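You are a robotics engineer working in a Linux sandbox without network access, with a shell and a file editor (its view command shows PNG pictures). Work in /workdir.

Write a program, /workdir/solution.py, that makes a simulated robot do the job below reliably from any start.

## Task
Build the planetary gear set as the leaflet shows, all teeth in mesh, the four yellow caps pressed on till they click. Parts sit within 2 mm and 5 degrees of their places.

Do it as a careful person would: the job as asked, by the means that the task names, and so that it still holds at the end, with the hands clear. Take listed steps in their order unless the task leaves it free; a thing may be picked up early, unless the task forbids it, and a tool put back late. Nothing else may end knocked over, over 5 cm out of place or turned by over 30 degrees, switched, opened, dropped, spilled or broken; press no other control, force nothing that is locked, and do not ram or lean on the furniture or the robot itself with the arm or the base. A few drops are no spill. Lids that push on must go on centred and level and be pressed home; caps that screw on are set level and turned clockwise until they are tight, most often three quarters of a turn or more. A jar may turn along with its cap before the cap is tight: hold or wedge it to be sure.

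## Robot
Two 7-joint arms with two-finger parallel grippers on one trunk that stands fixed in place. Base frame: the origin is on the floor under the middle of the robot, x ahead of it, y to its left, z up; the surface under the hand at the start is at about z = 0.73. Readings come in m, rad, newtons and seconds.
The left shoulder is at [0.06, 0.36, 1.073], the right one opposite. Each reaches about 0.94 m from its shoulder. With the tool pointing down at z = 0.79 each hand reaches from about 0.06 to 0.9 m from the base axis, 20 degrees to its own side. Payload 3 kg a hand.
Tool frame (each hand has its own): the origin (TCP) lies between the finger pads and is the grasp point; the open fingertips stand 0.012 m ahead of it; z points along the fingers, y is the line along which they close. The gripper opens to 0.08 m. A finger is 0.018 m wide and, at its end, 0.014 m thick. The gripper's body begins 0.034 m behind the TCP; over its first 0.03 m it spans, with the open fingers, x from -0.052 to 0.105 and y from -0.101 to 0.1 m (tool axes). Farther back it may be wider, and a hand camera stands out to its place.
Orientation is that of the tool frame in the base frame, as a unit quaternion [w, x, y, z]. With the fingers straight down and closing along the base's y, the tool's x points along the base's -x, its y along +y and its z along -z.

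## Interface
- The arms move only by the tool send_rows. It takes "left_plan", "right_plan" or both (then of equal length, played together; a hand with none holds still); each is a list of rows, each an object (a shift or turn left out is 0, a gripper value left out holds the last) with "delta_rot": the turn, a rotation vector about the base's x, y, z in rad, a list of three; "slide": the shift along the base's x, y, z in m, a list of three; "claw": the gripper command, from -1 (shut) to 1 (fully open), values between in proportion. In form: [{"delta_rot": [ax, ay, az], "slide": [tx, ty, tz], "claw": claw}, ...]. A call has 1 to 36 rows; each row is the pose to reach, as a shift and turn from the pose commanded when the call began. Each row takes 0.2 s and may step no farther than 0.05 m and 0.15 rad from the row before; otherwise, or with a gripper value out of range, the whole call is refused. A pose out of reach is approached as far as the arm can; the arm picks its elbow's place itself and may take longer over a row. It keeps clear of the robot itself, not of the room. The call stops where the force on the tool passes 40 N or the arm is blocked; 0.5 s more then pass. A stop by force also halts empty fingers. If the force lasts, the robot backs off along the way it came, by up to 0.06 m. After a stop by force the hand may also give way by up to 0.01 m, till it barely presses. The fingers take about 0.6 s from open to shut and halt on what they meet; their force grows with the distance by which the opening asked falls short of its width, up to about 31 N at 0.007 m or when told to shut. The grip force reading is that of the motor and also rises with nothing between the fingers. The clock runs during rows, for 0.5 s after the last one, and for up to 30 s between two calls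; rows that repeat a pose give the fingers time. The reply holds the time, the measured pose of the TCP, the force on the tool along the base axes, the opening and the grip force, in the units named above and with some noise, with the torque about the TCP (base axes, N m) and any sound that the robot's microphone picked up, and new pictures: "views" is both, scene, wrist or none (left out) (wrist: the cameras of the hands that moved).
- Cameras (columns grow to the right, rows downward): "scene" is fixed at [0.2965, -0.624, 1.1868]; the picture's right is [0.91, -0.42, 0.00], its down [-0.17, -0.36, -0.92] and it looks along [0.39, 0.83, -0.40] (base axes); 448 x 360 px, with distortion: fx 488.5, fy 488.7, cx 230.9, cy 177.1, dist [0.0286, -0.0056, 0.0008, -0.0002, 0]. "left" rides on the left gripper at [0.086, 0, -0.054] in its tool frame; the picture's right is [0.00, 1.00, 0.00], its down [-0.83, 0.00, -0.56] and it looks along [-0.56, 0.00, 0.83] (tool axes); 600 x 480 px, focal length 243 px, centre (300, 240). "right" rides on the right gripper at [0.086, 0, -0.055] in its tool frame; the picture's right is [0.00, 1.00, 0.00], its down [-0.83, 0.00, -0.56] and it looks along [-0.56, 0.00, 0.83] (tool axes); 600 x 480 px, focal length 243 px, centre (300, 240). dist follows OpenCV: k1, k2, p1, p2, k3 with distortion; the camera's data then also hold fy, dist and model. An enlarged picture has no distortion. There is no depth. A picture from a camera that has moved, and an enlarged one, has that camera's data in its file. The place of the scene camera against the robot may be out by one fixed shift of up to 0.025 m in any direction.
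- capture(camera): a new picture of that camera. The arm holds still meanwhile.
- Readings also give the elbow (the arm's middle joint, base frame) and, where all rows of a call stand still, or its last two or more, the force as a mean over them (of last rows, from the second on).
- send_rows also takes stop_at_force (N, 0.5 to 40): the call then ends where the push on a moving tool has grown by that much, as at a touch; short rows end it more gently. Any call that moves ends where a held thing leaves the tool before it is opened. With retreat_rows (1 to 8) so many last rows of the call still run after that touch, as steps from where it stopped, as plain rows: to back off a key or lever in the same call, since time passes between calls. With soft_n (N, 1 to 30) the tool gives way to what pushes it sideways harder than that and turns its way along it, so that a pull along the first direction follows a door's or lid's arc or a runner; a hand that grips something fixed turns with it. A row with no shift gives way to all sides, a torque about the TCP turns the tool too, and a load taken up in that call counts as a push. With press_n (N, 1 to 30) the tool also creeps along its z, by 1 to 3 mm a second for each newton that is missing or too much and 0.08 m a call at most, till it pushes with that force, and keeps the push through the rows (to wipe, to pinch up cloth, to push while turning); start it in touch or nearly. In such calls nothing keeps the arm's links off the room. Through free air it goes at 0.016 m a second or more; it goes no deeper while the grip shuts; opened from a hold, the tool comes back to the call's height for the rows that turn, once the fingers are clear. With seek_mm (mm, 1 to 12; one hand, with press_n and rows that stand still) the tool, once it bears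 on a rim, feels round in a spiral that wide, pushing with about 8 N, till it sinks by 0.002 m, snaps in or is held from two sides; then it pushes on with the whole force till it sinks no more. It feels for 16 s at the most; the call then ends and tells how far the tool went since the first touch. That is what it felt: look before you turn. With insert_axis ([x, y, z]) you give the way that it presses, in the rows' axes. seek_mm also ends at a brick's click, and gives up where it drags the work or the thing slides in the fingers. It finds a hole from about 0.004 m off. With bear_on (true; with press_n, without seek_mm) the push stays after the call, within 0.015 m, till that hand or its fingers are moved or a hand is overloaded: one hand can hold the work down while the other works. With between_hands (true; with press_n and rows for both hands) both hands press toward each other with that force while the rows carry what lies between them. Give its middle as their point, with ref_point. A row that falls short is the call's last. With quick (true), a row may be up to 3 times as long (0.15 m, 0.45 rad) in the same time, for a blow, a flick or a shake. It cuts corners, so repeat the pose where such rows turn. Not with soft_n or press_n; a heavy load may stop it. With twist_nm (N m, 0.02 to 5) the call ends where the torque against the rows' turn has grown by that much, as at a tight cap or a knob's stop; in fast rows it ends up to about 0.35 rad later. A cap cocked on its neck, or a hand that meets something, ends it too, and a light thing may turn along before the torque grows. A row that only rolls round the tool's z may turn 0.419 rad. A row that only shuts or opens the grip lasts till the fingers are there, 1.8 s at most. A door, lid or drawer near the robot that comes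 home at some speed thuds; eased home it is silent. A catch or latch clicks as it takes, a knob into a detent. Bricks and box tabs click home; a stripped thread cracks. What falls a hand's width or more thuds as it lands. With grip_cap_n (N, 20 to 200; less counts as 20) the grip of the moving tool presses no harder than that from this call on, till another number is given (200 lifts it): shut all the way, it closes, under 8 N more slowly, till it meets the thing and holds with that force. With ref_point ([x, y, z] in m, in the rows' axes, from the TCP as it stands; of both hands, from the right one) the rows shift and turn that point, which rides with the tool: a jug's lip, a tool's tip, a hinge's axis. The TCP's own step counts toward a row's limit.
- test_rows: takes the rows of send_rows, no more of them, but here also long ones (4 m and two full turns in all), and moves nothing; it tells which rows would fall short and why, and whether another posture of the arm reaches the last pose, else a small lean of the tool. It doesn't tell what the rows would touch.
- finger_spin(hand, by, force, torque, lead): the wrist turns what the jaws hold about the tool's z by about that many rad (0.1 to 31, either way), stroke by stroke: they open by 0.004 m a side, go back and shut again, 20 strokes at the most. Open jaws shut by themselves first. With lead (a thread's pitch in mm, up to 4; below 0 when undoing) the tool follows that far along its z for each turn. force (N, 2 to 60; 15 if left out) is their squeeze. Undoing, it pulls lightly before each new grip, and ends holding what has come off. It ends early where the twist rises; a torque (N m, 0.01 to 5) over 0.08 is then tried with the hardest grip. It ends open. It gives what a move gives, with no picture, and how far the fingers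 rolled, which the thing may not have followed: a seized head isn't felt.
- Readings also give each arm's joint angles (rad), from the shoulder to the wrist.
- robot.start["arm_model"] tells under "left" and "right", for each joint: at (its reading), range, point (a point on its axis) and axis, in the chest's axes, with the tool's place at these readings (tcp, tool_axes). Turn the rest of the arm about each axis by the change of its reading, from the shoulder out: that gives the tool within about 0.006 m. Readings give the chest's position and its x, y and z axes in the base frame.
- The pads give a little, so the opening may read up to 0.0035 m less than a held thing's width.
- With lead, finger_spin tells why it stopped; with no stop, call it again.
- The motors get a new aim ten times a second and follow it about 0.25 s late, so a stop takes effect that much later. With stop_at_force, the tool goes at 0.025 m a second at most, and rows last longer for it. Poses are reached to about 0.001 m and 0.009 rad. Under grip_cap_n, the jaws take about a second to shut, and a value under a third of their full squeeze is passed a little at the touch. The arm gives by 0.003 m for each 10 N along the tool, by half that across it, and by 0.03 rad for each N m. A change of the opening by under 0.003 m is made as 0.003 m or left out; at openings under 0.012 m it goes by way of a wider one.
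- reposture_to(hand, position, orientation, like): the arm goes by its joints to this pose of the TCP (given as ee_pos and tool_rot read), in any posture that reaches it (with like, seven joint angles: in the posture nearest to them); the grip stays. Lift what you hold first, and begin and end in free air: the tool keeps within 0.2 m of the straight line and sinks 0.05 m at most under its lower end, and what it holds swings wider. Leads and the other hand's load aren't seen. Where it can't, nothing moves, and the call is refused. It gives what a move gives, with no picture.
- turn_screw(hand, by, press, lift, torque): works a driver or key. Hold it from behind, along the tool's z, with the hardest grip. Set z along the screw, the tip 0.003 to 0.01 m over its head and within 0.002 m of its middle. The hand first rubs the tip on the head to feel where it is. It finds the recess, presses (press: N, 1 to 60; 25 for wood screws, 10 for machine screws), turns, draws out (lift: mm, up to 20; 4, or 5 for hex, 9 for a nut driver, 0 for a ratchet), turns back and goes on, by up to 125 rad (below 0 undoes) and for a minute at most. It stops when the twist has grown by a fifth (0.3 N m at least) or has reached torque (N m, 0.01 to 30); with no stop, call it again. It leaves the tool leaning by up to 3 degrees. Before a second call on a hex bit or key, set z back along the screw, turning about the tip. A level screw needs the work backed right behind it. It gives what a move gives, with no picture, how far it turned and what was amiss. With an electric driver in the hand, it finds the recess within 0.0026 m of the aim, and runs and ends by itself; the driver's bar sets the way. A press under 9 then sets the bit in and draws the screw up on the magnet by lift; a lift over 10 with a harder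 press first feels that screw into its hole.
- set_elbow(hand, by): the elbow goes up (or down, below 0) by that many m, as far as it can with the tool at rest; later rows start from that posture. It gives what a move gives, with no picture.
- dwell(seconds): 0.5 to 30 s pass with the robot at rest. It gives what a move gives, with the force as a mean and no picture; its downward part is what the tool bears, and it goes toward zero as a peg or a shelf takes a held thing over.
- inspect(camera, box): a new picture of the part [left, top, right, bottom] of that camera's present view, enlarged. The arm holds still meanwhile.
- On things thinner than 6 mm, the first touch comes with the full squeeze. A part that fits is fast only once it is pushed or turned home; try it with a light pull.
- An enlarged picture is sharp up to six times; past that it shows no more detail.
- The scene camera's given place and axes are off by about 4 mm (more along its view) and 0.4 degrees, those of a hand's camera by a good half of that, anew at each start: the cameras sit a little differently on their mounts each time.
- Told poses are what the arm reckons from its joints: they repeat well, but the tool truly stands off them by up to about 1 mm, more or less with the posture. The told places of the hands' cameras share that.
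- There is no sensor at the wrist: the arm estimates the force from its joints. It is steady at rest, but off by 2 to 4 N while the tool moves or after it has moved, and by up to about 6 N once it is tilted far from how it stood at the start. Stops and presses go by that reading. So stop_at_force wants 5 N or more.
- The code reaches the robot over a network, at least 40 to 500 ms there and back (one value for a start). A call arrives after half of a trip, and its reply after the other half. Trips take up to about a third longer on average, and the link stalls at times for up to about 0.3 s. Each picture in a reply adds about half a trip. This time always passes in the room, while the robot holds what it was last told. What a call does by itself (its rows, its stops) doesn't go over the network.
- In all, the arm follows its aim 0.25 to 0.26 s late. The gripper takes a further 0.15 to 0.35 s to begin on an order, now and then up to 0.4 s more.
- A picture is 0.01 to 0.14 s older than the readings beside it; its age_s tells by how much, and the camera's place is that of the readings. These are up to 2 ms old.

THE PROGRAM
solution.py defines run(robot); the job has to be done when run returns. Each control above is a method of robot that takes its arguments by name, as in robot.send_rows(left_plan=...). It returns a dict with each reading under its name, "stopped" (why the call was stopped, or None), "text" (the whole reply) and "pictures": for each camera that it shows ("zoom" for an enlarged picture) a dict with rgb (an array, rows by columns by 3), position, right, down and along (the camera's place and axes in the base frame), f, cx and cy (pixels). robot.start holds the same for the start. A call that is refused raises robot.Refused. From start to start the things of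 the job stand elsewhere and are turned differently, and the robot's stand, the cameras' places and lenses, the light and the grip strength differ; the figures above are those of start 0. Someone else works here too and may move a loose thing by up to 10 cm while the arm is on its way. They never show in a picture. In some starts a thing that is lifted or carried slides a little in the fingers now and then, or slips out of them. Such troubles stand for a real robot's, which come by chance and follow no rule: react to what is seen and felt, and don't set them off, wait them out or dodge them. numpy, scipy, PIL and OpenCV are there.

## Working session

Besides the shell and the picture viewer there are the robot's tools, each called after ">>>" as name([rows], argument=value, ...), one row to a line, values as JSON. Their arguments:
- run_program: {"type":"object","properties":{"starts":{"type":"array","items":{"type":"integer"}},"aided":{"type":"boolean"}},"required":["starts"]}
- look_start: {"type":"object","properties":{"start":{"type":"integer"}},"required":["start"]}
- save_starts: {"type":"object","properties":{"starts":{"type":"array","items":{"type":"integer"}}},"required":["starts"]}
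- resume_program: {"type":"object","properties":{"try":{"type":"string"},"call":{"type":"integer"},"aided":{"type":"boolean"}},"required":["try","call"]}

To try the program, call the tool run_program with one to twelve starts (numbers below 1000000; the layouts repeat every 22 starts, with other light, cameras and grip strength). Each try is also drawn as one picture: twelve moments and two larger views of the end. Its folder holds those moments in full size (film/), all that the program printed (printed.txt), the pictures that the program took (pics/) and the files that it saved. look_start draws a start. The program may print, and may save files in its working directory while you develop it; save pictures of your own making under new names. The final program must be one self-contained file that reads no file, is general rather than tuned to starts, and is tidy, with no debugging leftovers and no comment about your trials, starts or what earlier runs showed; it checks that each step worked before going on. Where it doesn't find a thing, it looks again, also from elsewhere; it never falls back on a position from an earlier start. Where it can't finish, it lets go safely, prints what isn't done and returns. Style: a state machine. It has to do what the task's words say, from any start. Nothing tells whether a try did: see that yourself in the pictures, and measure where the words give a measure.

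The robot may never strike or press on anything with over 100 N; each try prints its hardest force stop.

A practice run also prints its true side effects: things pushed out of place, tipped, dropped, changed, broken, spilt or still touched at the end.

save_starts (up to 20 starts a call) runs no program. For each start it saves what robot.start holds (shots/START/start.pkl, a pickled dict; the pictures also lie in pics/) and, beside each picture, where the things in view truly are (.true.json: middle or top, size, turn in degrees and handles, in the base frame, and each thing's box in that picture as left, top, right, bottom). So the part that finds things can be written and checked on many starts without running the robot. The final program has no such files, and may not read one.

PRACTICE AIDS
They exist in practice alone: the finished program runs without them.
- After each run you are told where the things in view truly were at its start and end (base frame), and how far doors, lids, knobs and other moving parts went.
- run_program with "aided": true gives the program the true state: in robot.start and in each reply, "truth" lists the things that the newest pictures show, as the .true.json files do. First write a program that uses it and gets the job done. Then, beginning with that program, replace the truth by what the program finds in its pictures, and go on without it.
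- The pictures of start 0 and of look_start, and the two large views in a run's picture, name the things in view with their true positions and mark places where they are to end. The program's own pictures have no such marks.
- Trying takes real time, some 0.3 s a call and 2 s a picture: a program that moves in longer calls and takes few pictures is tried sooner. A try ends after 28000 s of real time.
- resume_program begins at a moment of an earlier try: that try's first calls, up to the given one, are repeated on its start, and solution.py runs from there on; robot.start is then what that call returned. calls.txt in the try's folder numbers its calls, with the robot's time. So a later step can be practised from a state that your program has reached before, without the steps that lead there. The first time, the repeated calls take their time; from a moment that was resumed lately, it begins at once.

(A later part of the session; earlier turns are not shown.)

```bash
cd /workdir && cat src/30_view.py src/35_fit.py src/40_chart.py
```

```text
# ---------------------------------------------------------------- pictures

class View:
    """A picture with the true place of its camera, and the strength of the edges in it."""

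    def __init__(self, rgb, f, centre, told, correction, table_chroma=None):
        self.rgb, self.f, self.centre = rgb, f, np.array(centre, float)
        self.told, self.camera = told, told @ correction
        self.table_chroma, self.labels, self.gradients = table_chroma, None, {}

    def project(self, points):
        local = self.camera.local(points)
        return self.f * local[..., :2] / np.maximum(local[..., 2:], 1e-4) + self.centre

    def rays(self, pixels):
        flat = (np.asarray(pixels, float) - self.centre) / self.f
        return unit(np.concatenate([flat, np.ones_like(flat[..., :1])], axis=-1)) @ self.camera.R.T

    def on_level(self, pixels, z):
        rays = self.rays(pixels)
        return self.camera.p + rays * ((z - self.camera.p[2]) / np.minimum(rays[..., 2:], -1e-3))

    def inside(self, pixels, border=2):
        height, width = self.rgb.shape[:2]
        return ((pixels > border) & (pixels < [width - 1 - border, height - 1 - border])).all(axis=-1)

    def scale(self, point):
        """Pixels to the metre at a point."""
        return self.f / self.camera.local(point)[2]

    def gradient(self, blur):
        """Colour gradients along x and y, in units of the picture's grain."""
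        if blur not in self.gradients:
            image = cv2.GaussianBlur(np.sqrt(self.rgb.astype(np.float32) + 20), (0, 0), blur)
            gx, gy = cv2.Sobel(image, -1, 1, 0), cv2.Sobel(image, -1, 0, 1)
            grain = max(float(np.median(np.sqrt((gx ** 2 + gy ** 2).sum(axis=2))[::3, ::3])), 0.12)
            self.gradients[blur] = gx / grain, gy / grain
        return self.gradients[blur]

    def nearest_edges(self, pixels, normals, reach):
        """For each pixel the offset along its normal to the most likely edge, and that edge's worth (0 to 1)."""
        blur = 1.0 if reach < 4 else 1.5
        span = int(np.ceil(2 * reach)) + 2
        offsets = np.arange(-span, span + 1, dtype=np.float32)
        along = normals[:, ::-1] * [1, -1]
        gx = gy = 0
        for side in (-2.0, 0.0, 2.0):
            grid = ((pixels + side * along)[:, None] + offsets[:, None] * normals[:, None]).astype(np.float32)
            x, y = (cv2.remap(g, grid, None, cv2.INTER_LINEAR) / 3 for g in self.gradient(blur))
            gx, gy = gx + x, gy + y
        nx, ny = normals[:, :1, None], normals[:, 1:, None]
        across = np.linalg.norm(gx * nx + gy * ny, axis=2)
        strength = np.maximum(across - 1.5 * np.linalg.norm(gx * ny - gy * nx, axis=2) - 0.5, 0)
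        left, middle, right = across[:, :-2], across[:, 1:-1], across[:, 2:]
        peak = (middle >= left) & (middle > right)
        worth = peak * strength[:, 1:-1] / (strength[:, 1:-1] + 2.5)
        place = offsets[1:-1] + peak * 0.5 * (right - left) / np.maximum(2 * middle - left - right, 1e-6)
        best = np.argmax(worth * np.exp(-0.5 * (place / reach) ** 2), axis=1)
        rows = np.arange(len(best))
        return place[rows, best], worth[rows, best]


class Matches:
    """The visible edge points of a placed shape, matched to the edges of one view."""

    def __init__(self, view, shape, pose, reach, hidden=None, fine=True, every=1):
        local, tangents = shape.seen_edges(pose.local(view.camera.p), fine, every)
        points = pose(local)
        pixels = view.project(points)
        keep = view.inside(pixels)
        if hidden is not None:
            keep &= ~hidden(points, view)
        self.points, self.pixels = points[keep], pixels[keep]
        along = unit(view.project(self.points + tangents[keep] @ pose.R.T * 1e-4) - self.pixels)
        self.normals = along[:, ::-1] * [1, -1]
        self.offset = self.worth = np.zeros(0)
        if keep.any():
            self.offset, self.worth = view.nearest_edges(self.pixels, self.normals, reach)
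        self.weight = self.worth * np.exp(-0.5 * (self.offset / reach) ** 2)
        seen = view.camera.local(self.points)
        depth = seen[:, 2:]
        slope = np.hstack([self.normals, -np.sum(self.normals * seen[:, :2], axis=1, keepdims=True) / depth])
        self.slope = (slope * view.f / depth) @ view.camera.R.T   # pixels along the normal for a shift of the point

    def jacobian(self, pivot):
        return np.hstack([self.slope, np.cross(self.points - pivot, self.slope)])


# ---------------------------------------------------------------- fitting shapes to pictures

def solve_step(jacobian, matches, stiffness):
    weight = np.concatenate([m.weight for m in matches])
    offset = np.concatenate([m.offset for m in matches])
    return np.linalg.solve(jacobian.T @ (jacobian * weight[:, None]) + np.diag(np.square(stiffness)),
                           jacobian.T @ (weight * offset))


def refine(views, kind, pose, reach=1.0 * MM, hidden=None, level=False, fine=True, every=1, final=1.5):
    """Draws a pose that is about `reach` off onto the edges of the views. Returns it and its matches."""
    pixels = max(reach * views[0].scale(kind.middle(pose)), final)
    steps = np.geomspace(pixels, final, 2 + int(2.5 * np.log(pixels / final)))
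    for pixels in (*steps, final):
        matches = [Matches(v, kind.shape, pose, pixels, hidden, fine, every) for v in views]
        pivot = kind.middle(pose)
        stiffness = pixels * np.array([150, 150, 150, 1e6 if level else 6, 1e6 if level else 6, 6])
        step = solve_step(np.vstack([m.jacobian(pivot) for m in matches]), matches, stiffness)
        pose = pose.turned(step[3:], pivot).shifted(step[:3])
    return pose, matches


def quality(matches):
    """The mean support that the pictures give the visible edges: about 0.6 for a good fit."""
    weight = np.concatenate([m.weight for m in matches])
    return float(weight.sum() / max(len(weight), 30))


def evidence(matches):
    """Support beyond chance, summed over the edges, so that a pose that explains more wins."""
    return float(sum((m.weight - 0.25).sum() for m in matches))


def best_phase(views, kind, pose, hidden=None):
    """The pose turned about its axis so that teeth or arms lie on the pictured ones."""
    tries = [pose.turned(pose.axis * kind.period * k / 6, pose.p) for k in range(6)]
    reach = max(1.5, kind.period / 14 * kind.radius * views[0].scale(kind.middle(pose)))
    return max(tries, key=lambda t: evidence([Matches(v, kind.shape, t, reach, hidden) for v in views]))


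class EdgeSearch:
    """Slides shapes over one view, redrawn as a camera aimed straight at the sought place would see it."""

    BINS = 8

    def __init__(self, view, near, size, slack):
        self.near = np.array(near, float)
        ahead = self.near - view.camera.p
        self.pixel = max(0.3 * MM, size / 70)
        self.margin = int(slack / self.pixel)
        half = int(1.25 * size / self.pixel) + self.margin
        R = turn(turn_between(view.camera.axis, unit(ahead))) @ view.camera.R
        self.face = View(None, np.linalg.norm(ahead) / self.pixel, (half, half), Pose(view.camera.p, R), Pose())
        grid = np.dstack(np.meshgrid(np.arange(2 * half + 1), np.arange(2 * half + 1)))
        source = view.project(view.camera.p + self.face.rays(grid))
        smooth = cv2.GaussianBlur(view.rgb, (0, 0), max(0.4 * self.pixel * view.scale(self.near), 0.3))
        self.face.rgb = cv2.remap(smooth, source.astype(np.float32), None, cv2.INTER_LINEAR,
                                  borderMode=cv2.BORDER_REPLICATE)
        gx, gy = self.face.gradient(0.6)
        maps = []
        for angle in np.arange(self.BINS) * np.pi / self.BINS:
            c, s = np.float32(np.cos(angle)), np.float32(np.sin(angle))
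            strength = np.maximum(np.linalg.norm(gx * c + gy * s, axis=2) - np.linalg.norm(gx * s - gy * c, axis=2), 0)
            worth = strength / (strength + 5) * view.inside(source)
            maps.append(cv2.GaussianBlur(worth, (0, 0), 1.0) - 0.6 * cv2.GaussianBlur(worth, (0, 0), 5.0) - 0.03)
        self.windows = np.lib.stride_tricks.sliding_window_view(
            np.array(maps, np.float32), (2 * self.margin + 1,) * 2, axis=(1, 2))

    def slide(self, kind, R, fine):
        """The best score of the part in this attitude, and its pose there."""
        pose = kind.with_middle(self.near, R)
        local, tangents = kind.shape.seen_edges(pose.local(self.face.camera.p), fine, 2)
        pixels = self.face.project(pose(local))
        along = self.face.project(pose(local + 1e-4 * tangents)) - pixels
        bins = np.round(np.arctan2(along[:, 0], -along[:, 1]) / np.pi * self.BINS).astype(int) % self.BINS
        x, y = np.clip(np.round(pixels).astype(int) - self.margin, 0, self.windows.shape[1] - 1).T
        scores = self.windows[bins, y, x].sum(axis=0) / np.sqrt(len(bins) + 1)
        row, column = np.unravel_index(np.argmax(scores), scores.shape)
        pixel = self.face.centre + [column - self.margin, row - self.margin]
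        return scores[row, column], kind.with_middle(self.face.on_level(pixel, self.near[2]), R)


def attitudes(kind, spacing):
    """Attitudes that cover the directions in which the part's axis may point."""
    for tilt in np.linspace(0, kind.max_tilt, 1 + round(kind.max_tilt / spacing)):
        count = max(1, round(2 * np.pi * np.sin(tilt) / spacing))
        for angle in np.arange(count) * 2 * np.pi / count:
            yield turn(heading(angle) * tilt)


def distinct(found, count):
    """The best few of some scored poses that differ from each other."""
    poses = []
    for _, pose in sorted(found, key=lambda f: -f[0]):
        if all(pose.axis @ other.axis < np.cos(rad(4)) or np.linalg.norm(pose.p - other.p) > 3 * MM
               for other in poses):
            poses.append(pose)
        if len(poses) == count:
            break
    return poses


def search_part(view, kind, near, slack=12 * MM, hidden=None):
    """The pose of a part whose middle is within `slack` of a point, however it lies, and its matches."""
    search = EdgeSearch(view, near, kind.size, slack)
    spins = [turn(UP * kind.period * k / kind.phases) for k in range(kind.phases)]
    fine = kind.phases > 1

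    def slide_all(Rs):
        return [search.slide(kind, R @ spin, fine) for R in Rs for spin in spins]

    def best_fit(poses):
        fits = [refine([view], kind, pose, 3.5 * search.pixel, hidden, fine=fine, every=2, final=2.0) for pose in poses]
        poses = [pose for pose, _ in sorted(fits, key=lambda f: -evidence(f[1]))[:3]]
        if kind.period:
            poses = [best_phase([view], kind, pose, hidden) for pose in poses]
        return [refine([view], kind, pose, 2 * search.pixel, hidden) for pose in poses]

    found = slide_all(attitudes(kind, rad(11)))
    nudges = [turn(heading(k * np.pi / 3) * rad(5)) for k in range(6)]
    found += [search.slide(kind, nudge @ pose.R, fine) for pose in distinct(found, 6) for nudge in nudges]
    fits = best_fit(distinct(found, 8))
    pose, _ = max(fits, key=lambda f: evidence(f[1]))
    if kind.max_tilt > np.pi / 2:
        fits += best_fit([kind.end_for_end(pose)])
    return max(fits, key=lambda f: evidence(f[1]))


def fit_carrier_and_mount(views, pose, correction):
    """The carrier's place on the table and the error of the camera's told place, from several views."""
    for pixels in (16, 16, 12, 12, 8, 8, 5, 5, 3, 2, 1.5, 1.2, 1.2):
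        matches, rows = [], []
        for view in views:
            view.camera = view.told @ correction
            m = Matches(view, CARRIER.shape, pose, pixels, every=2 if pixels > 2 else 1)
            of_camera = -m.jacobian(view.camera.p).reshape(-1, 2, 3) @ view.camera.R
            rows.append(np.hstack([m.jacobian(pose.p)[:, [0, 1, 5]], of_camera.reshape(-1, 6)]))
            matches.append(m)
        step = solve_step(np.vstack(rows), matches, pixels * np.array([100, 100, 10, 200, 200, 200, 250, 250, 250]))
        pose = pose.turned(UP * step[2], pose.p).shifted([step[0], step[1], 0])
        correction = correction @ Pose(step[3:6], turn(step[6:]))
    return pose, correction, min(quality([m]) for m in matches)


# ---------------------------------------------------------------- the bench seen from above

COLOURS = {   # log(red / green) and log(blue / green), less those of the table top, and their spreads
    'table': (0.0, 0.0, 0.04, 0.05), 'wood': (0.33, -0.26, 0.05, 0.08), 'brass': (0.42, -0.75, 0.08, 0.18),
    'yellow': (0.32, -1.3, 0.08, 0.3), 'copper': (0.65, -0.48, 0.15, 0.2), 'red': (1.15, -0.1, 0.25, 0.15),
    'grey': (0.15, 0.06, 0.06, 0.1), 'blue': (-0.3, 0.4, 0.2, 0.15), 'other': (0.0, 0.0, 3.0, 3.0)}
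LABEL = {name: index for index, name in enumerate(('unseen', *COLOURS, 'known'))}
CORNER, CELLS = np.array([0.1, -0.8]), (1050, 1750)   # all maps have rows along x and 1 mm cells


def cell_of(points):
    index = np.rint((points[..., :2] - CORNER) / MM).astype(np.int32)
    return np.clip(index[..., 0], 0, CELLS[0] - 1), np.clip(index[..., 1], 0, CELLS[1] - 1)


def place_of(row, column, z):
    return np.array([*(CORNER + np.array([row, column]) * MM), z])


def disc(radius):
    return cv2.getStructuringElement(cv2.MORPH_ELLIPSE, (2 * round(radius / MM) + 1,) * 2)


def opened(mask, width):
    """The mask without all that is narrower than the width."""
    kernel = np.ones((round(width / MM) // 2 * 2 + 1,) * 2, np.uint8)
    return cv2.morphologyEx(mask.astype(np.uint8), cv2.MORPH_OPEN, kernel) > 0


def outlines(mask):
    return cv2.findContours(mask.astype(np.uint8), cv2.RETR_EXTERNAL, cv2.CHAIN_APPROX_SIMPLE)[0]


def chroma(rgb):
    light = np.log(cv2.GaussianBlur(rgb.astype(np.float32), (0, 0), 0.8) + 6)
    return light[..., ::2] - light[..., 1:2]


def table_chroma(views):
    """The greenest of the colours that fill much of the pictures: what this camera makes of the table top."""
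    pixels = np.concatenate([chroma(view.rgb)[::6, ::6].reshape(-1, 2) for view in views])
    modes = []
    for centre in pixels[::len(pixels) // 60]:
        for _ in range(4):
            near = np.abs(pixels - centre).max(axis=1) < 0.05
            centre = pixels[near].mean(axis=0)
        modes.append((near.mean(), centre))
    most = max(share for share, _ in modes)
    return min((centre for share, centre in modes if share > 0.3 * most), key=lambda centre: centre[0])


def colour_labels(view, known=()):
    """The colour of each pixel, with the known parts blotted out."""
    model = np.array(list(COLOURS.values()), np.float32)
    if view.labels is None:
        apart = ((chroma(view.rgb) - view.table_chroma)[..., None, :] - model[:, :2]) / model[:, 2:]
        view.labels = 1 + np.argmin((apart ** 2).sum(axis=-1) + 2 * np.log(model[:, 2:].prod(axis=1)), axis=-1)
    labels = view.labels.astype(np.uint8)
    for part in known:
        if view.camera.local(part.middle)[2] > 2 * part.kind.size:
            hull = cv2.convexHull(view.project(part.pose(part.kind.outline)).astype(np.int32))
            cv2.fillConvexPoly(labels, hull, LABEL['known'])
            cv2.polylines(labels, [hull], True, LABEL['known'], 2 + round(5 * MM * view.scale(part.middle)))
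    return labels


def from_above(view, image, z):
    """An image of the view's size, laid out on the map as if all of it lay at the height z."""
    K = np.array([[view.f, 0, view.centre[0]], [0, view.f, view.centre[1]], [0, 0, 1]])
    plane = np.column_stack([[0, MM, 0], [MM, 0, 0], place_of(0, 0, z) - view.camera.p])
    return cv2.warpPerspective(image, K @ view.camera.R.T @ plane, CELLS[::-1],
                               flags=cv2.INTER_NEAREST | cv2.WARP_INVERSE_MAP)


def chart(views, z, known=()):
    """The map of colours, each cell taken from the view that looks at it most closely and steeply."""
    labels, best = np.zeros(CELLS, np.uint8), np.zeros(CELLS, np.float32)
    for view in views:
        height, width = view.rgb.shape[:2]
        steepness = -view.rays(np.dstack(np.meshgrid(np.arange(width), np.arange(height))))[..., 2]
        worth = from_above(view, (view.f * steepness ** 3 / (view.camera.p[2] - z)).astype(np.float32), z)
        better = worth > best
        best[better] = worth[better]
        labels[better] = from_above(view, colour_labels(view, known), z)[better]
    return labels


def carrier_guesses(views):
    """Rough poses of the carrier from the blue patches of its base's size, the nearest first."""
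    blue = opened(chart(views, TABLE + 12 * MM) == LABEL['blue'], 7 * MM).astype(np.uint8)
    poses = []
    for outline in outlines(cv2.morphologyEx(blue, cv2.MORPH_CLOSE, disc(15 * MM))):
        (column, row), sides, angle = cv2.minAreaRect(outline)
        if 105 < min(sides) and max(sides) < 200:
            poses.append(Pose(place_of(row, column, TABLE), turn(UP * -rad(angle))))
    return sorted(poses, key=lambda pose: pose.p[0])


def coloured_spots(view, kind, known, region):
    """Places in the region that have the colour and about the size of the kind, each with a score up to 1."""
    z = TABLE + 6 * MM + kind.height / 2
    labels = from_above(view, colour_labels(view, known), z)
    column, row, width, height = cv2.boundingRect(labels)
    window = np.s_[row:row + height, column:column + width]
    mask = ((labels == LABEL[kind.colour]) & region)[window].astype(np.float32)
    radius = 0.7 * kind.radius if kind is PLATE else kind.radius
    r = np.hypot(*np.meshgrid(*[span(-radius - 12 * MM, radius + 12 * MM, MM)] * 2))
    body = (r < radius) & (r > (radius - 8 * MM if kind is RING else 0))
    rim = (r > radius + 5 * MM) & (r < radius + 12 * MM)
    score = cv2.filter2D(mask, -1, (body / body.sum() - rim / rim.sum()).astype(np.float32),
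                         borderType=cv2.BORDER_CONSTANT)
    whole = cv2.erode((labels > 0).astype(np.uint8), np.ones((31, 31), np.uint8))[window] > 0
    peaks = whole & (score > 0.3) & (score == cv2.dilate(score, np.ones((21, 21), np.uint8)))
    return [(float(score[i, j]), place_of(row + i, column + j, z)) for i, j in np.argwhere(peaks)]


class Relief:
    """A map of heights that tells how far things stay clear and what is hidden."""

    def __init__(self, heights):
        self.heights = cv2.morphologyEx(heights, cv2.MORPH_CLOSE, np.ones((3, 3), np.uint8))
        self.widened = {0: self.heights}

    def over(self, points, margin=0):
        """Height of the points over all that lies within the margin of them; below 0, edges don't count."""
        if margin not in self.widened:
            self.widened[margin] = (cv2.dilate if margin > 0 else cv2.erode)(self.heights, disc(abs(margin)))
        return points[..., 2] - self.widened[margin][cell_of(points)]

    def clearance(self, p, R, points, margin):
        """For each of many placements (origins p, axes R) of some points, the least height over the relief."""
        least = [self.over(p[i:i + 400, None] + points @ R[i:i + 400].transpose(0, 2, 1), margin).min(axis=1)
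                 for i in range(0, len(p), 400)]
        return np.concatenate(least + [np.zeros(0)])

    def hides(self, points, view):
        ray = points + unit(view.camera.p - points) * span(2 * MM, 70 * MM, 2 * MM)[:, None, None]
        return (self.over(ray) < -1.5 * MM).any(axis=0)


class Bench:
    """All that is known of the bench: what is fixed on it, the carrier with its parts, and the loose parts."""

    LEAFLET_SLOPE = 2.0
    CABLE_HEIGHT = 12 * MM

    def __init__(self):
        self.ground = np.full(CELLS, TABLE, np.float32)   # table, boards, leaflet and walls
        self.top = np.ones(CELLS, bool)                   # where the table top is
        self.bare = np.zeros(CELLS, bool)                 # where it was seen with nothing on it
        self.clutter = np.zeros(CELLS, bool)              # cables and whatever else is no known part
        self.carrier = None
        self.seats = []                                   # (kind, pin) of the parts that are in place
        self.loose = []
        self.posts = []                                   # where the thrust ring's stand is

    def seat(self, kind, pin):
        offset = np.zeros(3) if pin is None else 30 * MM * heading(pin * np.pi / 2)
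        return self.carrier.pose @ Pose(offset + UP * kind.seat)

    def parts(self):
        return [self.carrier] + [Part(kind, self.seat(kind, pin)) for kind, pin in self.seats] + self.loose

    def next_seat(self):
        """The kind of part that the leaflet wants next, and its pin (None for the middle)."""
        pins = sorted(range(4), key=lambda pin: -self.seat(BUSH, pin).p[0])
        steps = [(kind, pin) for kind in LEAFLET_ORDER for pin in (pins if kind.count > 1 else [None])]
        return next((step for step in steps if step not in self.seats), (None, None))

    def missing(self):
        """The kinds of which not all parts are known, the largest first."""
        kinds = [part.kind for part in self.parts()]
        return sorted((kind for kind in LEAFLET_ORDER if kinds.count(kind) < kind.count), key=lambda kind: -kind.size)

    def add_loose(self, part):
        self.loose.append(part)
        if part.kind is THRUST and not self.posts and part.pose.p[2] > self.ground[cell_of(part.pose.p)] + 4 * MM:
            grid = lattice(span(-11, 11, 1), span(-11, 11, 1), [0]) * MM
            r = np.linalg.norm(grid, axis=1)
            self.posts = [part.pose.p + grid[r < 11 * MM], part.pose.p + grid[r < 5 * MM] + UP * THRUST.height]

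    def map_fixtures(self, views):
        """Finds the boards, and takes all that is bulky and ends the table top for the slanted leaflet or a wall."""
        boards = np.zeros(CELLS, np.uint8)
        for outline in outlines(opened(chart(views, BOARD, self.parts()) == LABEL['wood'], 15 * MM)):
            if cv2.contourArea(outline) > 130 ** 2:
                cv2.fillConvexPoly(boards, np.rint(cv2.boxPoints(cv2.minAreaRect(outline))).astype(np.int32), 1)
        labels = chart(views, TABLE, self.parts())
        bare = cv2.medianBlur((labels == LABEL['table']).astype(np.uint8), 5) > 0
        bulky = opened(~(bare | (labels == LABEL['known']) | (boards > 0)), 50 * MM)
        _, regions = cv2.connectedComponents((~bulky).astype(np.uint8))
        top = opened(regions == regions[cell_of(self.carrier.pose.p)], 50 * MM)
        behind = np.cumsum(~top & (np.cumsum(top, axis=0) > 0), axis=0) > 0
        rise = behind * (8 * MM + self.LEAFLET_SLOPE * MM * np.cumsum(behind, axis=0))
        self.top = top & ~behind
        self.bare = self.top & bare
        self.ground = (TABLE + np.where(top.any(axis=0), rise, 2.0)).astype(np.float32)
        self.ground[self.top & (boards > 0)] = BOARD

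    def map_clutter(self, views):
        labels = chart(views, TABLE + 4 * MM, self.parts())
        strange = opened(~np.isin(labels, [LABEL[name] for name in ('table', 'wood', 'known')]), 5 * MM)
        self.clutter = np.where(labels > 0, strange, self.clutter) & self.top

    def spots(self, views, kind):
        """Places where an unknown part of the kind may lie, the likeliest first."""
        region = cv2.erode(self.top.astype(np.uint8), np.ones((11, 11), np.uint8)) > 0
        known = self.parts() if kind.colour == 'grey' else self.parts()[1:]
        found = sorted((spot for view in views for spot in coloured_spots(view, kind, known, region)),
                       key=lambda spot: -spot[0])
        points = []
        for _, point in found:
            if all(np.linalg.norm(point - other) > max(kind.radius, 14 * MM) for other in points):
                points.append(point)
        return points

    def relief(self, *without, clutter=True):
        heights = self.ground.copy()
        if clutter:
            heights[self.clutter] += self.CABLE_HEIGHT
        points = [part.pose(part.kind.surface) for part in self.parts() if part not in without] + self.posts
        points = np.concatenate(points + [np.zeros((1, 3))]).astype(np.float32)
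        np.maximum.at(heights, cell_of(points), points[:, 2])
        return Relief(heights)

    def free_spot(self):
        """A bare place in front of the carrier, where either hand can put a part down."""
        bare = self.bare & ~self.clutter & (self.relief().heights < TABLE + MM)
        room = cv2.distanceTransform(bare.astype(np.uint8), cv2.DIST_L2, 5)[::5, ::5] * MM
        places = CORNER + np.dstack(np.indices(room.shape)) * 5 * MM
        away = np.linalg.norm(places - [0.45, self.carrier.pose.p[1] / 2], axis=2)
        return np.append(places.reshape(-1, 2)[np.argmax(np.minimum(room, 0.1) - 0.2 * away)], TABLE)
```

```bash
cd /workdir && cat src/50_hand.py src/55_plan.py src/60_arm.py
```

```text
# ---------------------------------------------------------------- the hand, and where it can be

def block_points(x, y, z, step):
    """Points on the faces of a block that is given by its extents in mm."""
    points = lattice(span(*x, step), span(*y, step), span(*z, step))
    return points[((points == points.min(axis=0)) | (points == points.max(axis=0))).any(axis=1)] * MM


FINGER = np.vstack([block_points((-9, 9), (0, 14), (0, 12), 6), block_points((-9, 9), (2, 20), (-14, -7), 7),
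                    block_points((-10, 10), (10, 26), (-28, -21), 8)])
BODY = np.vstack([block_points((-18, 18), (-101, 101), (-34, -34), 9),
                  block_points((-23, 23), (-101, 101), (-100, -60), 25),
                  block_points((-52, -29), (-27, 27), (-81, -45), 12),
                  lattice([74, 93], [-14, 0, 14], [-62]) * MM, lattice([88, 93], [-14, 0, 14], [-49]) * MM,
                  lattice([105], [-14, 0, 14], [-67]) * MM, lattice([40, 55], [0], [-78]) * MM,
                  block_points((-45, 45), (-88, 45), (-150, -108), 45),
                  block_points((-60, 60), (-60, 60), (-260, -190), 70)])
WIDE_OPEN = 0.08
SHOULDERS = {'left': np.array([0.06, 0.36, 1.073]), 'right': np.array([0.06, -0.36, 1.073])}
YAW_MIDDLE = {'left': rad(-45), 'right': rad(45)}   # the middle of the wrist's range, from the arm's direction


def finger_points(gap):
    finger = FINGER + [0, gap / 2, 0]
    return np.vstack([finger, finger * [1, -1, 1]])


def tool_axes(yaw, pitch=0.0):
    """The tool turned about the vertical and leaning so that, for a pitch over 0, its camera comes down."""
    return turn(np.multiply.outer(yaw, UP)) @ turn(np.multiply.outer(pitch, [0, -1, 0])) @ DOWN


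def lean_and_yaw(R):
    """Splits tool axes into a lean from the vertical (a rotation vector) and a turn about it."""
    z = R[..., 2]
    lean = unit(np.cross(-UP, z)) * np.arccos(np.clip(-z[..., 2:], -1, 1))
    x = np.einsum('...ji,...j->...i', turn(lean), R[..., 0])
    return lean, np.arctan2(-x[..., 1], -x[..., 0])


def bearing_of(side, p):
    return np.arctan2(p[..., 1] - SHOULDERS[side][1], p[..., 0] - SHOULDERS[side][0])


def wrist_turn(side, p, R):
    """How far the tool is turned from the arm's direction, counted the way that the wrist can go."""
    return wrap(lean_and_yaw(R)[1] - bearing_of(side, p) - YAW_MIDDLE[side]) + YAW_MIDDLE[side]


def posture_cost(side, p, R):
    """How awkward tool poses are for the arm: infinite where they are out of reach."""
    z = R[..., 2]
    arm = p - 0.207 * z - SHOULDERS[side]
    level = arm - z * np.sum(arm * z, axis=-1, keepdims=True)
    slack = 0.719 - np.linalg.norm(arm - 0.088 * unit(level), axis=-1)
    twist = wrist_turn(side, p, R)
    inward = np.maximum(-np.sum(z[..., :2] * unit(arm[..., :2]), axis=-1), 0)
    cost = 0.6 * np.clip(1 - slack / 0.03, 0, 2) ** 2 + 0.4 * (twist / rad(120)) ** 2 + 0.5 * inward ** 2
    return np.where((slack > 3 * MM) & (np.abs(twist - YAW_MIDDLE[side]) < rad(150)), cost, np.inf)


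def fingers_hide(tool, gap, points, view):
    """Which of the points lie behind the fingers or the hand's body."""
    points, eye = tool.local(points), tool.local(view.camera.p)
    x, y, z = np.moveaxis(points + (eye - points) * span(0.01, 0.9, 0.015)[:, None, None], -1, 0)
    flare = np.clip(-z - 5 * MM, 0, 12 * MM)
    finger = (np.abs(y) > gap / 2 + 0.8 * flare + 0.3 * MM) & (np.abs(y) < gap / 2 + 16 * MM + flare)
    return (finger & (np.abs(x) < 10 * MM) & (z < 12.5 * MM) | (np.abs(x) < 20 * MM) & (z < -33 * MM)).any(axis=0)


# ---------------------------------------------------------------- planning how to take and set down a part

LEANS = rad(np.arange(-50, 31, 5))   # pitches of the tool at which it can work on the table


def remaining_tilt(kind, held, leans):
    """The tilt that a held part has when the tool is pitched by each of the leans."""
    upward = -np.sin(leans) * held.axis[0] - np.cos(leans) * held.axis[2]
    return np.arccos(np.clip(np.abs(upward) if kind.two_sided else upward, -1, 1))


def tilt_cost(tilt):
    """What remains to be done for a part that is let go at this tilt: it tips upright, lies down or stays."""
    return np.interp(deg(tilt), [0, 15, 28, 45, 75, 90, 105, 120, 135, 180], [0, 0.2, 1, 4, 4, 4, 4.4, 5.5, 8, 8])


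class Hold:
    """One way to hold a part: its pose in the tool's frame, its width there, and the widest that the fingers pass."""

    def __init__(self, kind, pose, width, widest, cost):
        self.pose, self.width, self.widest, self.cost = pose, width, widest, cost
        self.pitch = np.arccos(np.clip(-pose.axis[2], -1, 1))   # of the tool, when the part is upright
        self.parking_cost = 3.5 + tilt_cost(remaining_tilt(kind, pose, LEANS)).min()


def holds_by_band(kind, band):
    length = band.high - band.low
    pad = lattice(span(-10.5, 10.5, 3), [0], span(-10, 13.5, 3)) * MM
    for pitch, across, depth in lattice(np.arange(-175, 181, 5), [-6, -3, 0, 3, 6], np.arange(2, 13, 1.5)):
        R = turn([0, rad(pitch), 0]) @ DOWN
        pose = Pose([across * MM, band.offset, depth * MM] - R[:, 2] * (band.low + band.high) / 2, R)
        x, _, z = pose(np.outer(np.linspace(band.low, band.high, 21), UP)).T
        contact = length * np.mean((np.abs(x) < 8 * MM) & (z > -5 * MM) & (z < 11.5 * MM))
        x, _, z = pose.local(pad).T
        on_wider_piece = band.half < 0.9 * kind.radius and ((z > 0) & (z < band.low) & (np.abs(x) < kind.radius)).any()
        if contact > min(0.6 * length, 4.5 * MM) and not on_wider_piece and rad(abs(pitch) - 55) < kind.max_tilt:
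            widest = kind.radius if abs(pitch) > 35 and kind.max_tilt > np.pi / 2 else band.half
            cost = band.cost + 2 * max(0, 1 - contact / min(length, 11 * MM)) + 0.4 * (across / 6) ** 2
            yield Hold(kind, pose, 2 * band.half, 2 * widest, cost)


def holds_by_ends(kind):
    for sign, across, depth in lattice([-1, 1], [-8, -4, 0, 4, 8], [4, 6, 8, 10, 12]):
        pose = kind.with_middle(np.array([across, 0, depth]) * MM, turn([sign * np.pi / 2, 0, 0]))
        yield Hold(kind, pose, kind.height, kind.height, 0.5 + (across / 8) ** 2 + (max(depth - 5, 0) / 6) ** 2)


@functools.lru_cache(maxsize=None)
def holds_of(kind):
    holds = [hold for band in kind.bands for hold in holds_by_band(kind, band)]
    return holds + (list(holds_by_ends(kind)) if kind.max_tilt >= np.pi / 2 else [])


def opening(width, play):
    return max(width + 2 * play, 12.5 * MM)


def tools_around(target, spins, held):
    """Tool poses (origins, axes) that put a held part at the target, for each spin about the part's axis."""
    R = target.R @ turn(np.outer(spins, UP)) @ held.R.T
    return target.p - R @ held.p, R


def way_in(R):
    """The direction, as nearly upward as may be, from which open fingers come without touching the part."""
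    closing = R[..., 1]
    return unit(UP - closing * closing[..., 2:])


def crowding(relief, p, R, gap, approach=()):
    """How far hand poses must rise to be clear of the relief, and a cost for how close they come to it."""
    fingers = finger_points(gap)
    rise = np.maximum(0.8 * MM - relief.clearance(p, R, fingers, 1 * MM),
                      1.5 * MM - relief.clearance(p, R, BODY, 4 * MM)).clip(0)
    cost = np.full(len(p), np.inf)
    near = rise < 7 * MM
    p, R = p[near] + np.outer(rise[near], UP), R[near]
    close = relief.clearance(p, R, fingers, 2 * MM)
    cost[near] = (0.3 * (close < 2 * MM) + 0.5 * (close < 0) + 0.3 * (relief.clearance(p, R, fingers, 5 * MM) < 0)
                  + 0.5 * (relief.clearance(p, R, BODY, 12 * MM) < 0))
    for back in approach:
        cost[near] += np.where(relief.clearance(p + back * way_in(R), R, fingers, 1 * MM) < 0.8 * MM, np.inf, 0)
    return rise, cost


@dataclasses.dataclass
class Option:
    """A pose for one hand, with its opening and what it costs."""
    cost: float
    side: str
    tool: Pose
    gap: float = WIDE_OPEN
    rise: float = 0.0       # how far above the pose the hand has to let go
    hold: Hold = None
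    spin: float = 0.0
    direct: bool = False    # whether a grasp leads straight on to the part's seat


def ranked(cost, side, p, R, gap=WIDE_OPEN, rise=None):
    return [Option(cost[i], side, Pose(p[i], R[i]), gap, 0.0 if rise is None else rise[i])
            for i in np.argsort(cost) if np.isfinite(cost[i])]


def grasp_options(side, part, relief):
    """All the ways in which this hand can take the part where it lies."""
    kind, target = part.kind, part.pose
    if kind is PLATE:
        spins = rad(np.arange(0, 360, 15))
    else:
        level = np.cross(UP, target.axis) if np.sin(target.tilt) > 0.035 else np.cross(UP, target.p - SHOULDERS[side])
        spins = rad(np.arange(0, 360, 10)) + np.arctan2(-level @ target.R[:, 0], level @ target.R[:, 1])
    holds, found = [], []
    for hold in holds_of(kind):
        p, R = tools_around(target, spins, hold.pose)
        fits = (R[:, 2, 0] > -np.sin(rad(36))) & (R[:, 2, 2] < -np.cos(rad(53))) & (np.abs(R[:, 2, 1]) < 0.4)
        holds += [hold] * fits.sum()
        found.append((spins[fits], p[fits], R[fits]))
    spin, p, R = (np.concatenate(column) for column in zip(*found))
    cost = posture_cost(side, p, R) + [hold.cost for hold in holds] + 8 * R[:, 2, 1] ** 2 + 0.6 * R[:, 2, 0] ** 2
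    options = []
    for play, extra in ((3.5 * MM, 0), (2 * MM, 0.6)):
        gaps = np.array([opening(hold.widest, play) for hold in holds])
        for gap in np.unique(gaps):
            index = np.flatnonzero((gaps == gap) & np.isfinite(cost))
            index = index[relief.clearance(p[index], R[index], finger_points(gap)[::7], 1 * MM) > 0]
            rise, crowded = crowding(relief, p[index], R[index], gap, (6 * MM, 15 * MM))
            clear = (rise == 0) & np.isfinite(crowded)
            options += [Option(cost[i] + extra + c, side, Pose(p[i], R[i]), gap, hold=holds[i], spin=spin[i])
                        for i, c in zip(index[clear], crowded[clear])]
    return options


def seating_options(side, kind, held, width, seat, relief):
    """All the ways in which this hand can put the held part on its seat, the best first."""
    pitch = np.arccos(np.clip(-held.axis[2], -1, 1))
    if pitch > rad(27):
        return []
    spins = rad(np.arange(0, 360, 7.5)) - np.arctan2(held.R[1, 0], held.R[1, 1])
    p, R = tools_around(seat, np.arange(4) * np.pi / 2 if kind is PLATE else spins, held)
    gap = opening(width, 2.5 * MM)
    rise, crowded = crowding(relief, p, R, gap)
    cost = posture_cost(side, p, R) + crowded + 0.15 * rise / MM + (pitch / rad(13)) ** 2
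    return ranked(np.where((rise > 0) & (kind is CAP), np.inf, cost), side, p, R, gap, rise)


def parking_options(side, kind, held, widest, spot, relief):
    """All the ways in which this hand can put the held part down at the spot, the best first."""
    fine = span(LEANS[0], LEANS[-1], rad(1))
    leans = np.unique([*LEANS, fine[np.argmin(remaining_tilt(kind, held, fine))]])
    lean, yaw = lattice(leans, rad(np.arange(0, 360, 15))).T
    R = tool_axes(yaw, lean)
    p = spot - R @ kind.middle(held)
    p[:, 2] = spot[2] - (held(kind.outline) @ R[:, 2].T).min(axis=0)
    gap = opening(widest, 4.5 * MM)
    rise, crowded = crowding(relief, p, R, gap)
    cost = (posture_cost(side, p, R) + crowded + 0.4 * rise / MM + 0.3 * lean ** 2
            + tilt_cost(remaining_tilt(kind, held, lean)))
    return ranked(cost, side, p, R, gap, rise)


def plans_for(part, seat, relief):
    """Grasps of the part, the best first. Each leads on to the seat, or else to the table for a better grasp."""
    plans = []
    for side in SHOULDERS:
        seating_cost = {}
        for grasp in grasp_options(side, part, relief):
            hold, spin = grasp.hold, round(grasp.spin % (np.pi / 2), 3) if part.kind is PLATE else 0.0
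            if (hold, spin) not in seating_cost:
                seatings = seating_options(side, part.kind, hold.pose @ Pose(R=turn(UP * -spin)), hold.width, seat, relief)
                seating_cost[hold, spin] = seatings[0].cost if seatings else np.inf
            grasp.direct = seating_cost[hold, spin] < hold.parking_cost
            grasp.cost += min(seating_cost[hold, spin], hold.parking_cost)
            plans.append(grasp)
    return sorted(plans, key=lambda plan: plan.cost)


def view_options(arm, point, distance, relief, yaws=None, pitches=(-15, 0, 15, 30), angles=(12, 25, 38), avoid=()):
    """Poses from which the hand's camera sees the point steeply, from about the distance and not as in `avoid`."""
    if yaws is None:
        yaws = bearing_of(arm.side, point) + rad(np.arange(-120, 121, 30))
    yaw, pitch, angle, factor = lattice(yaws, rad(pitches), rad(angles), [1, 1.2, 1.45, 1.75, 2.1]).T
    R = tool_axes(yaw, pitch)
    ray = R[:, :, 2] * np.cos(angle)[:, None] - R[:, :, 0] * np.sin(angle)[:, None]
    p = point - ray * (distance * factor)[:, None] - R @ arm.mount.p
    cost = (posture_cost(arm.side, p, R) + ((pitch + angle) / rad(40)) ** 2 + 3 * np.log(factor) + pitch ** 2
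            + 0.1 * np.abs(wrap(yaw - lean_and_yaw(arm.pose.R)[1])))
    for earlier in avoid:
        cost += 3 * np.exp(-np.sum((ray - unit(point - earlier)) ** 2, axis=1) / 0.15)
    cost[relief.clearance(p, R, arm.hand_points(WIDE_OPEN), 10 * MM) < 15 * MM] = np.inf
    return ranked(cost, arm.side, p, R)


# ---------------------------------------------------------------- one arm with its camera

class Trouble(Exception):
    """A move did not go as planned."""


def camera_pose(picture):
    u, _, vt = np.linalg.svd(np.array([picture['right'], picture['down'], picture['along']]).T)
    return Pose(picture['position'], u @ vt)


class Arm:
    FREE_ROWS = 300   # rows of the picture that the fingers never reach

    def __init__(self, robot, side):
        self.robot, self.side = robot, side
        self.read(robot.start)
        picture = robot.start['pictures'][side]
        self.f, self.size = picture['f'], np.array(picture['rgb'].shape[1::-1])
        self.mount = self.pose.inv() @ camera_pose(picture)
        self.correction = Pose()      # the camera's true place in its told frame
        self.table_chroma = None
        self.load = None              # points of a held part, in the tool's frame
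        self.rest = Pose([0.38, SHOULDERS[side][1], 1.03], DOWN)

    def read(self, reply):
        w, x, y, z = reply[self.side + '_tool_rot']
        self.pose = Pose(reply[self.side + '_ee_pos'], Rotation.from_quat([x, y, z, w]).as_matrix())
        self.gap = reply[self.side + '_finger_gap']

    def hand_points(self, gap):
        return np.vstack([finger_points(gap), BODY] + ([] if self.load is None else [self.load]))

    def rows(self, poses, gap=None):
        rows = [{'slide': (pose.p - self.pose.p).tolist(), 'delta_rot': rotvec(pose.R @ self.pose.R.T).tolist()}
                for pose in poses]
        claw = {} if gap is None else {'claw': float(np.clip(2 * gap / WIDE_OPEN - 1, -1, 1))}
        return {self.side + '_plan': [{**row, **claw} for row in rows]}

    def move(self, *poses, pace=0.03, gap=None, **options):
        """Goes straight from pose to pose, `pace` metres to a row. Returns the last reply."""
        poses = list(poses)
        while poses:
            steps, last = [], self.pose
            while poses and len(steps) < 36 and np.linalg.norm(rotvec(last.R @ self.pose.R.T)) < 2.5:
                shift, spin = poses[0].p - last.p, rotvec(poses[0].R @ last.R.T)
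                count = np.ceil(max(np.linalg.norm(shift) / pace, np.linalg.norm(spin) / min(0.14, 12 * pace)))
                last = poses.pop(0) if count <= 1 else Pose(last.p + shift / count, turn(spin / count) @ last.R)
                steps.append(last)
            reply = self.robot.send_rows(**self.rows(steps, gap), **options)
            self.read(reply)
            log_move(self, steps[-1], reply, options)  #dev
            if reply['stopped'] or np.linalg.norm(self.pose.p - steps[-1].p) > 0.03:
                break
        return reply

    def set_gap(self, gap):
        self.move(self.pose, gap=gap)

    def rise(self, by, direction=UP):
        self.move(self.pose.shifted(by * direction), pace=0.01)

    def route(self, goal, relief):
        """Poses that lead up, across just clear of the relief and down to the goal; None if there is no way."""
        ends = (self.pose, goal)
        leans = np.array([lean_and_yaw(end.R)[0] for end in ends])
        yaws = [wrist_turn(self.side, end.p, end.R) + bearing_of(self.side, end.p) for end in ends]
        turning = abs(yaws[1] - yaws[0]) + np.linalg.norm(leans[1] - leans[0])
        count = 1 + int(max(np.linalg.norm(goal.p - self.pose.p) / 0.035, turning / 0.12))
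        share = np.linspace(0, 1, 4 * count + 1)
        p = self.pose.p + np.outer(share, goal.p - self.pose.p)
        R = turn(leans[0] + np.outer(share, leans[1] - leans[0])) @ tool_axes(yaws[0] + share * (yaws[1] - yaws[0]))
        lack = 12 * MM - relief.clearance(p, R, self.hand_points(self.gap), 8 * MM)
        level = np.max(p[:, 2] + lack, where=lack > 0, initial=0)
        if level > 1.1:
            return None
        p[:, 2] = np.maximum(p[:, 2], level)
        poses = [Pose(*place) for place in zip(p[::4], R[::4])]
        up = poses[:1] * 2 if level > self.pose.p[2] else []
        down = poses[-1:] + [goal] if level > goal.p[2] else []
        return up + poses[1:] + down

    def can_follow(self, poses):
        poses = poses[::-(1 + len(poses) // 36)][::-1]
        text = self.robot.test_rows(**self.rows(poses))['text']
        if 'short' in text: log('   test', text[:200])  #dev
        return 'short' not in text

    def follow(self, poses, gap=None):
        """Travels through free air, and raises Trouble if something is in the way."""
        reply = self.move(*poses, pace=0.04, gap=gap)
        if not reply['stopped'] and np.linalg.norm(self.pose.p - poses[-1].p) > 3 * MM:
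            reply = self.move(poses[-1])
        if reply['stopped']:
            raise Trouble(reply['stopped'])

    def picture(self, left, top, height):
        box = [int(left), int(top), int(left + height * 5 // 4), int(top + height)]
        picture = self.robot.inspect(camera=self.side, box=box)['pictures']['zoom']
        view = View(picture['rgb'], picture['f'], (picture['cx'] - 0.5, picture['cy'] - 0.5), camera_pose(picture),
                    self.correction, self.table_chroma)
        self.pose = view.told @ self.mount.inv()
        log_view(self, view)  #dev
        return view

    def look(self, point, radius):
        """An enlarged picture of all within the radius of the point."""
        seen = (self.pose @ self.mount @ self.correction).local(point)
        half = np.clip(self.f * radius * np.linalg.norm(seen) / seen[2] ** 2, 40, self.size[1] / 2) // 4 * 4
        corner = self.size / 2 + self.f * seen[:2] / seen[2] - [1.25 * half, half]
        return self.picture(*np.clip(corner, 0, self.size - [2.5 * half, 2 * half]), 2 * half)

    def look_wide(self, full=False):
        """A picture of what lies in front of the fingers: enlarged, or at the camera's full width."""
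        if not full:
            return self.picture((self.size[0] - 1.25 * self.FREE_ROWS) / 2, 0, self.FREE_ROWS)
        view = self.picture(0, 0, self.size[1])
        view.rgb = view.rgb[:self.FREE_ROWS]
        return view

    def hidden_by(self, *things):
        """A test for the points that the hand, or any of these reliefs and parts, hides in a picture just taken."""
        tool, gap = self.pose, self.gap
        return lambda points, view: np.any([fingers_hide(tool, gap, points, view)]
                                           + [thing.hides(points, view) for thing in things], axis=0)
```

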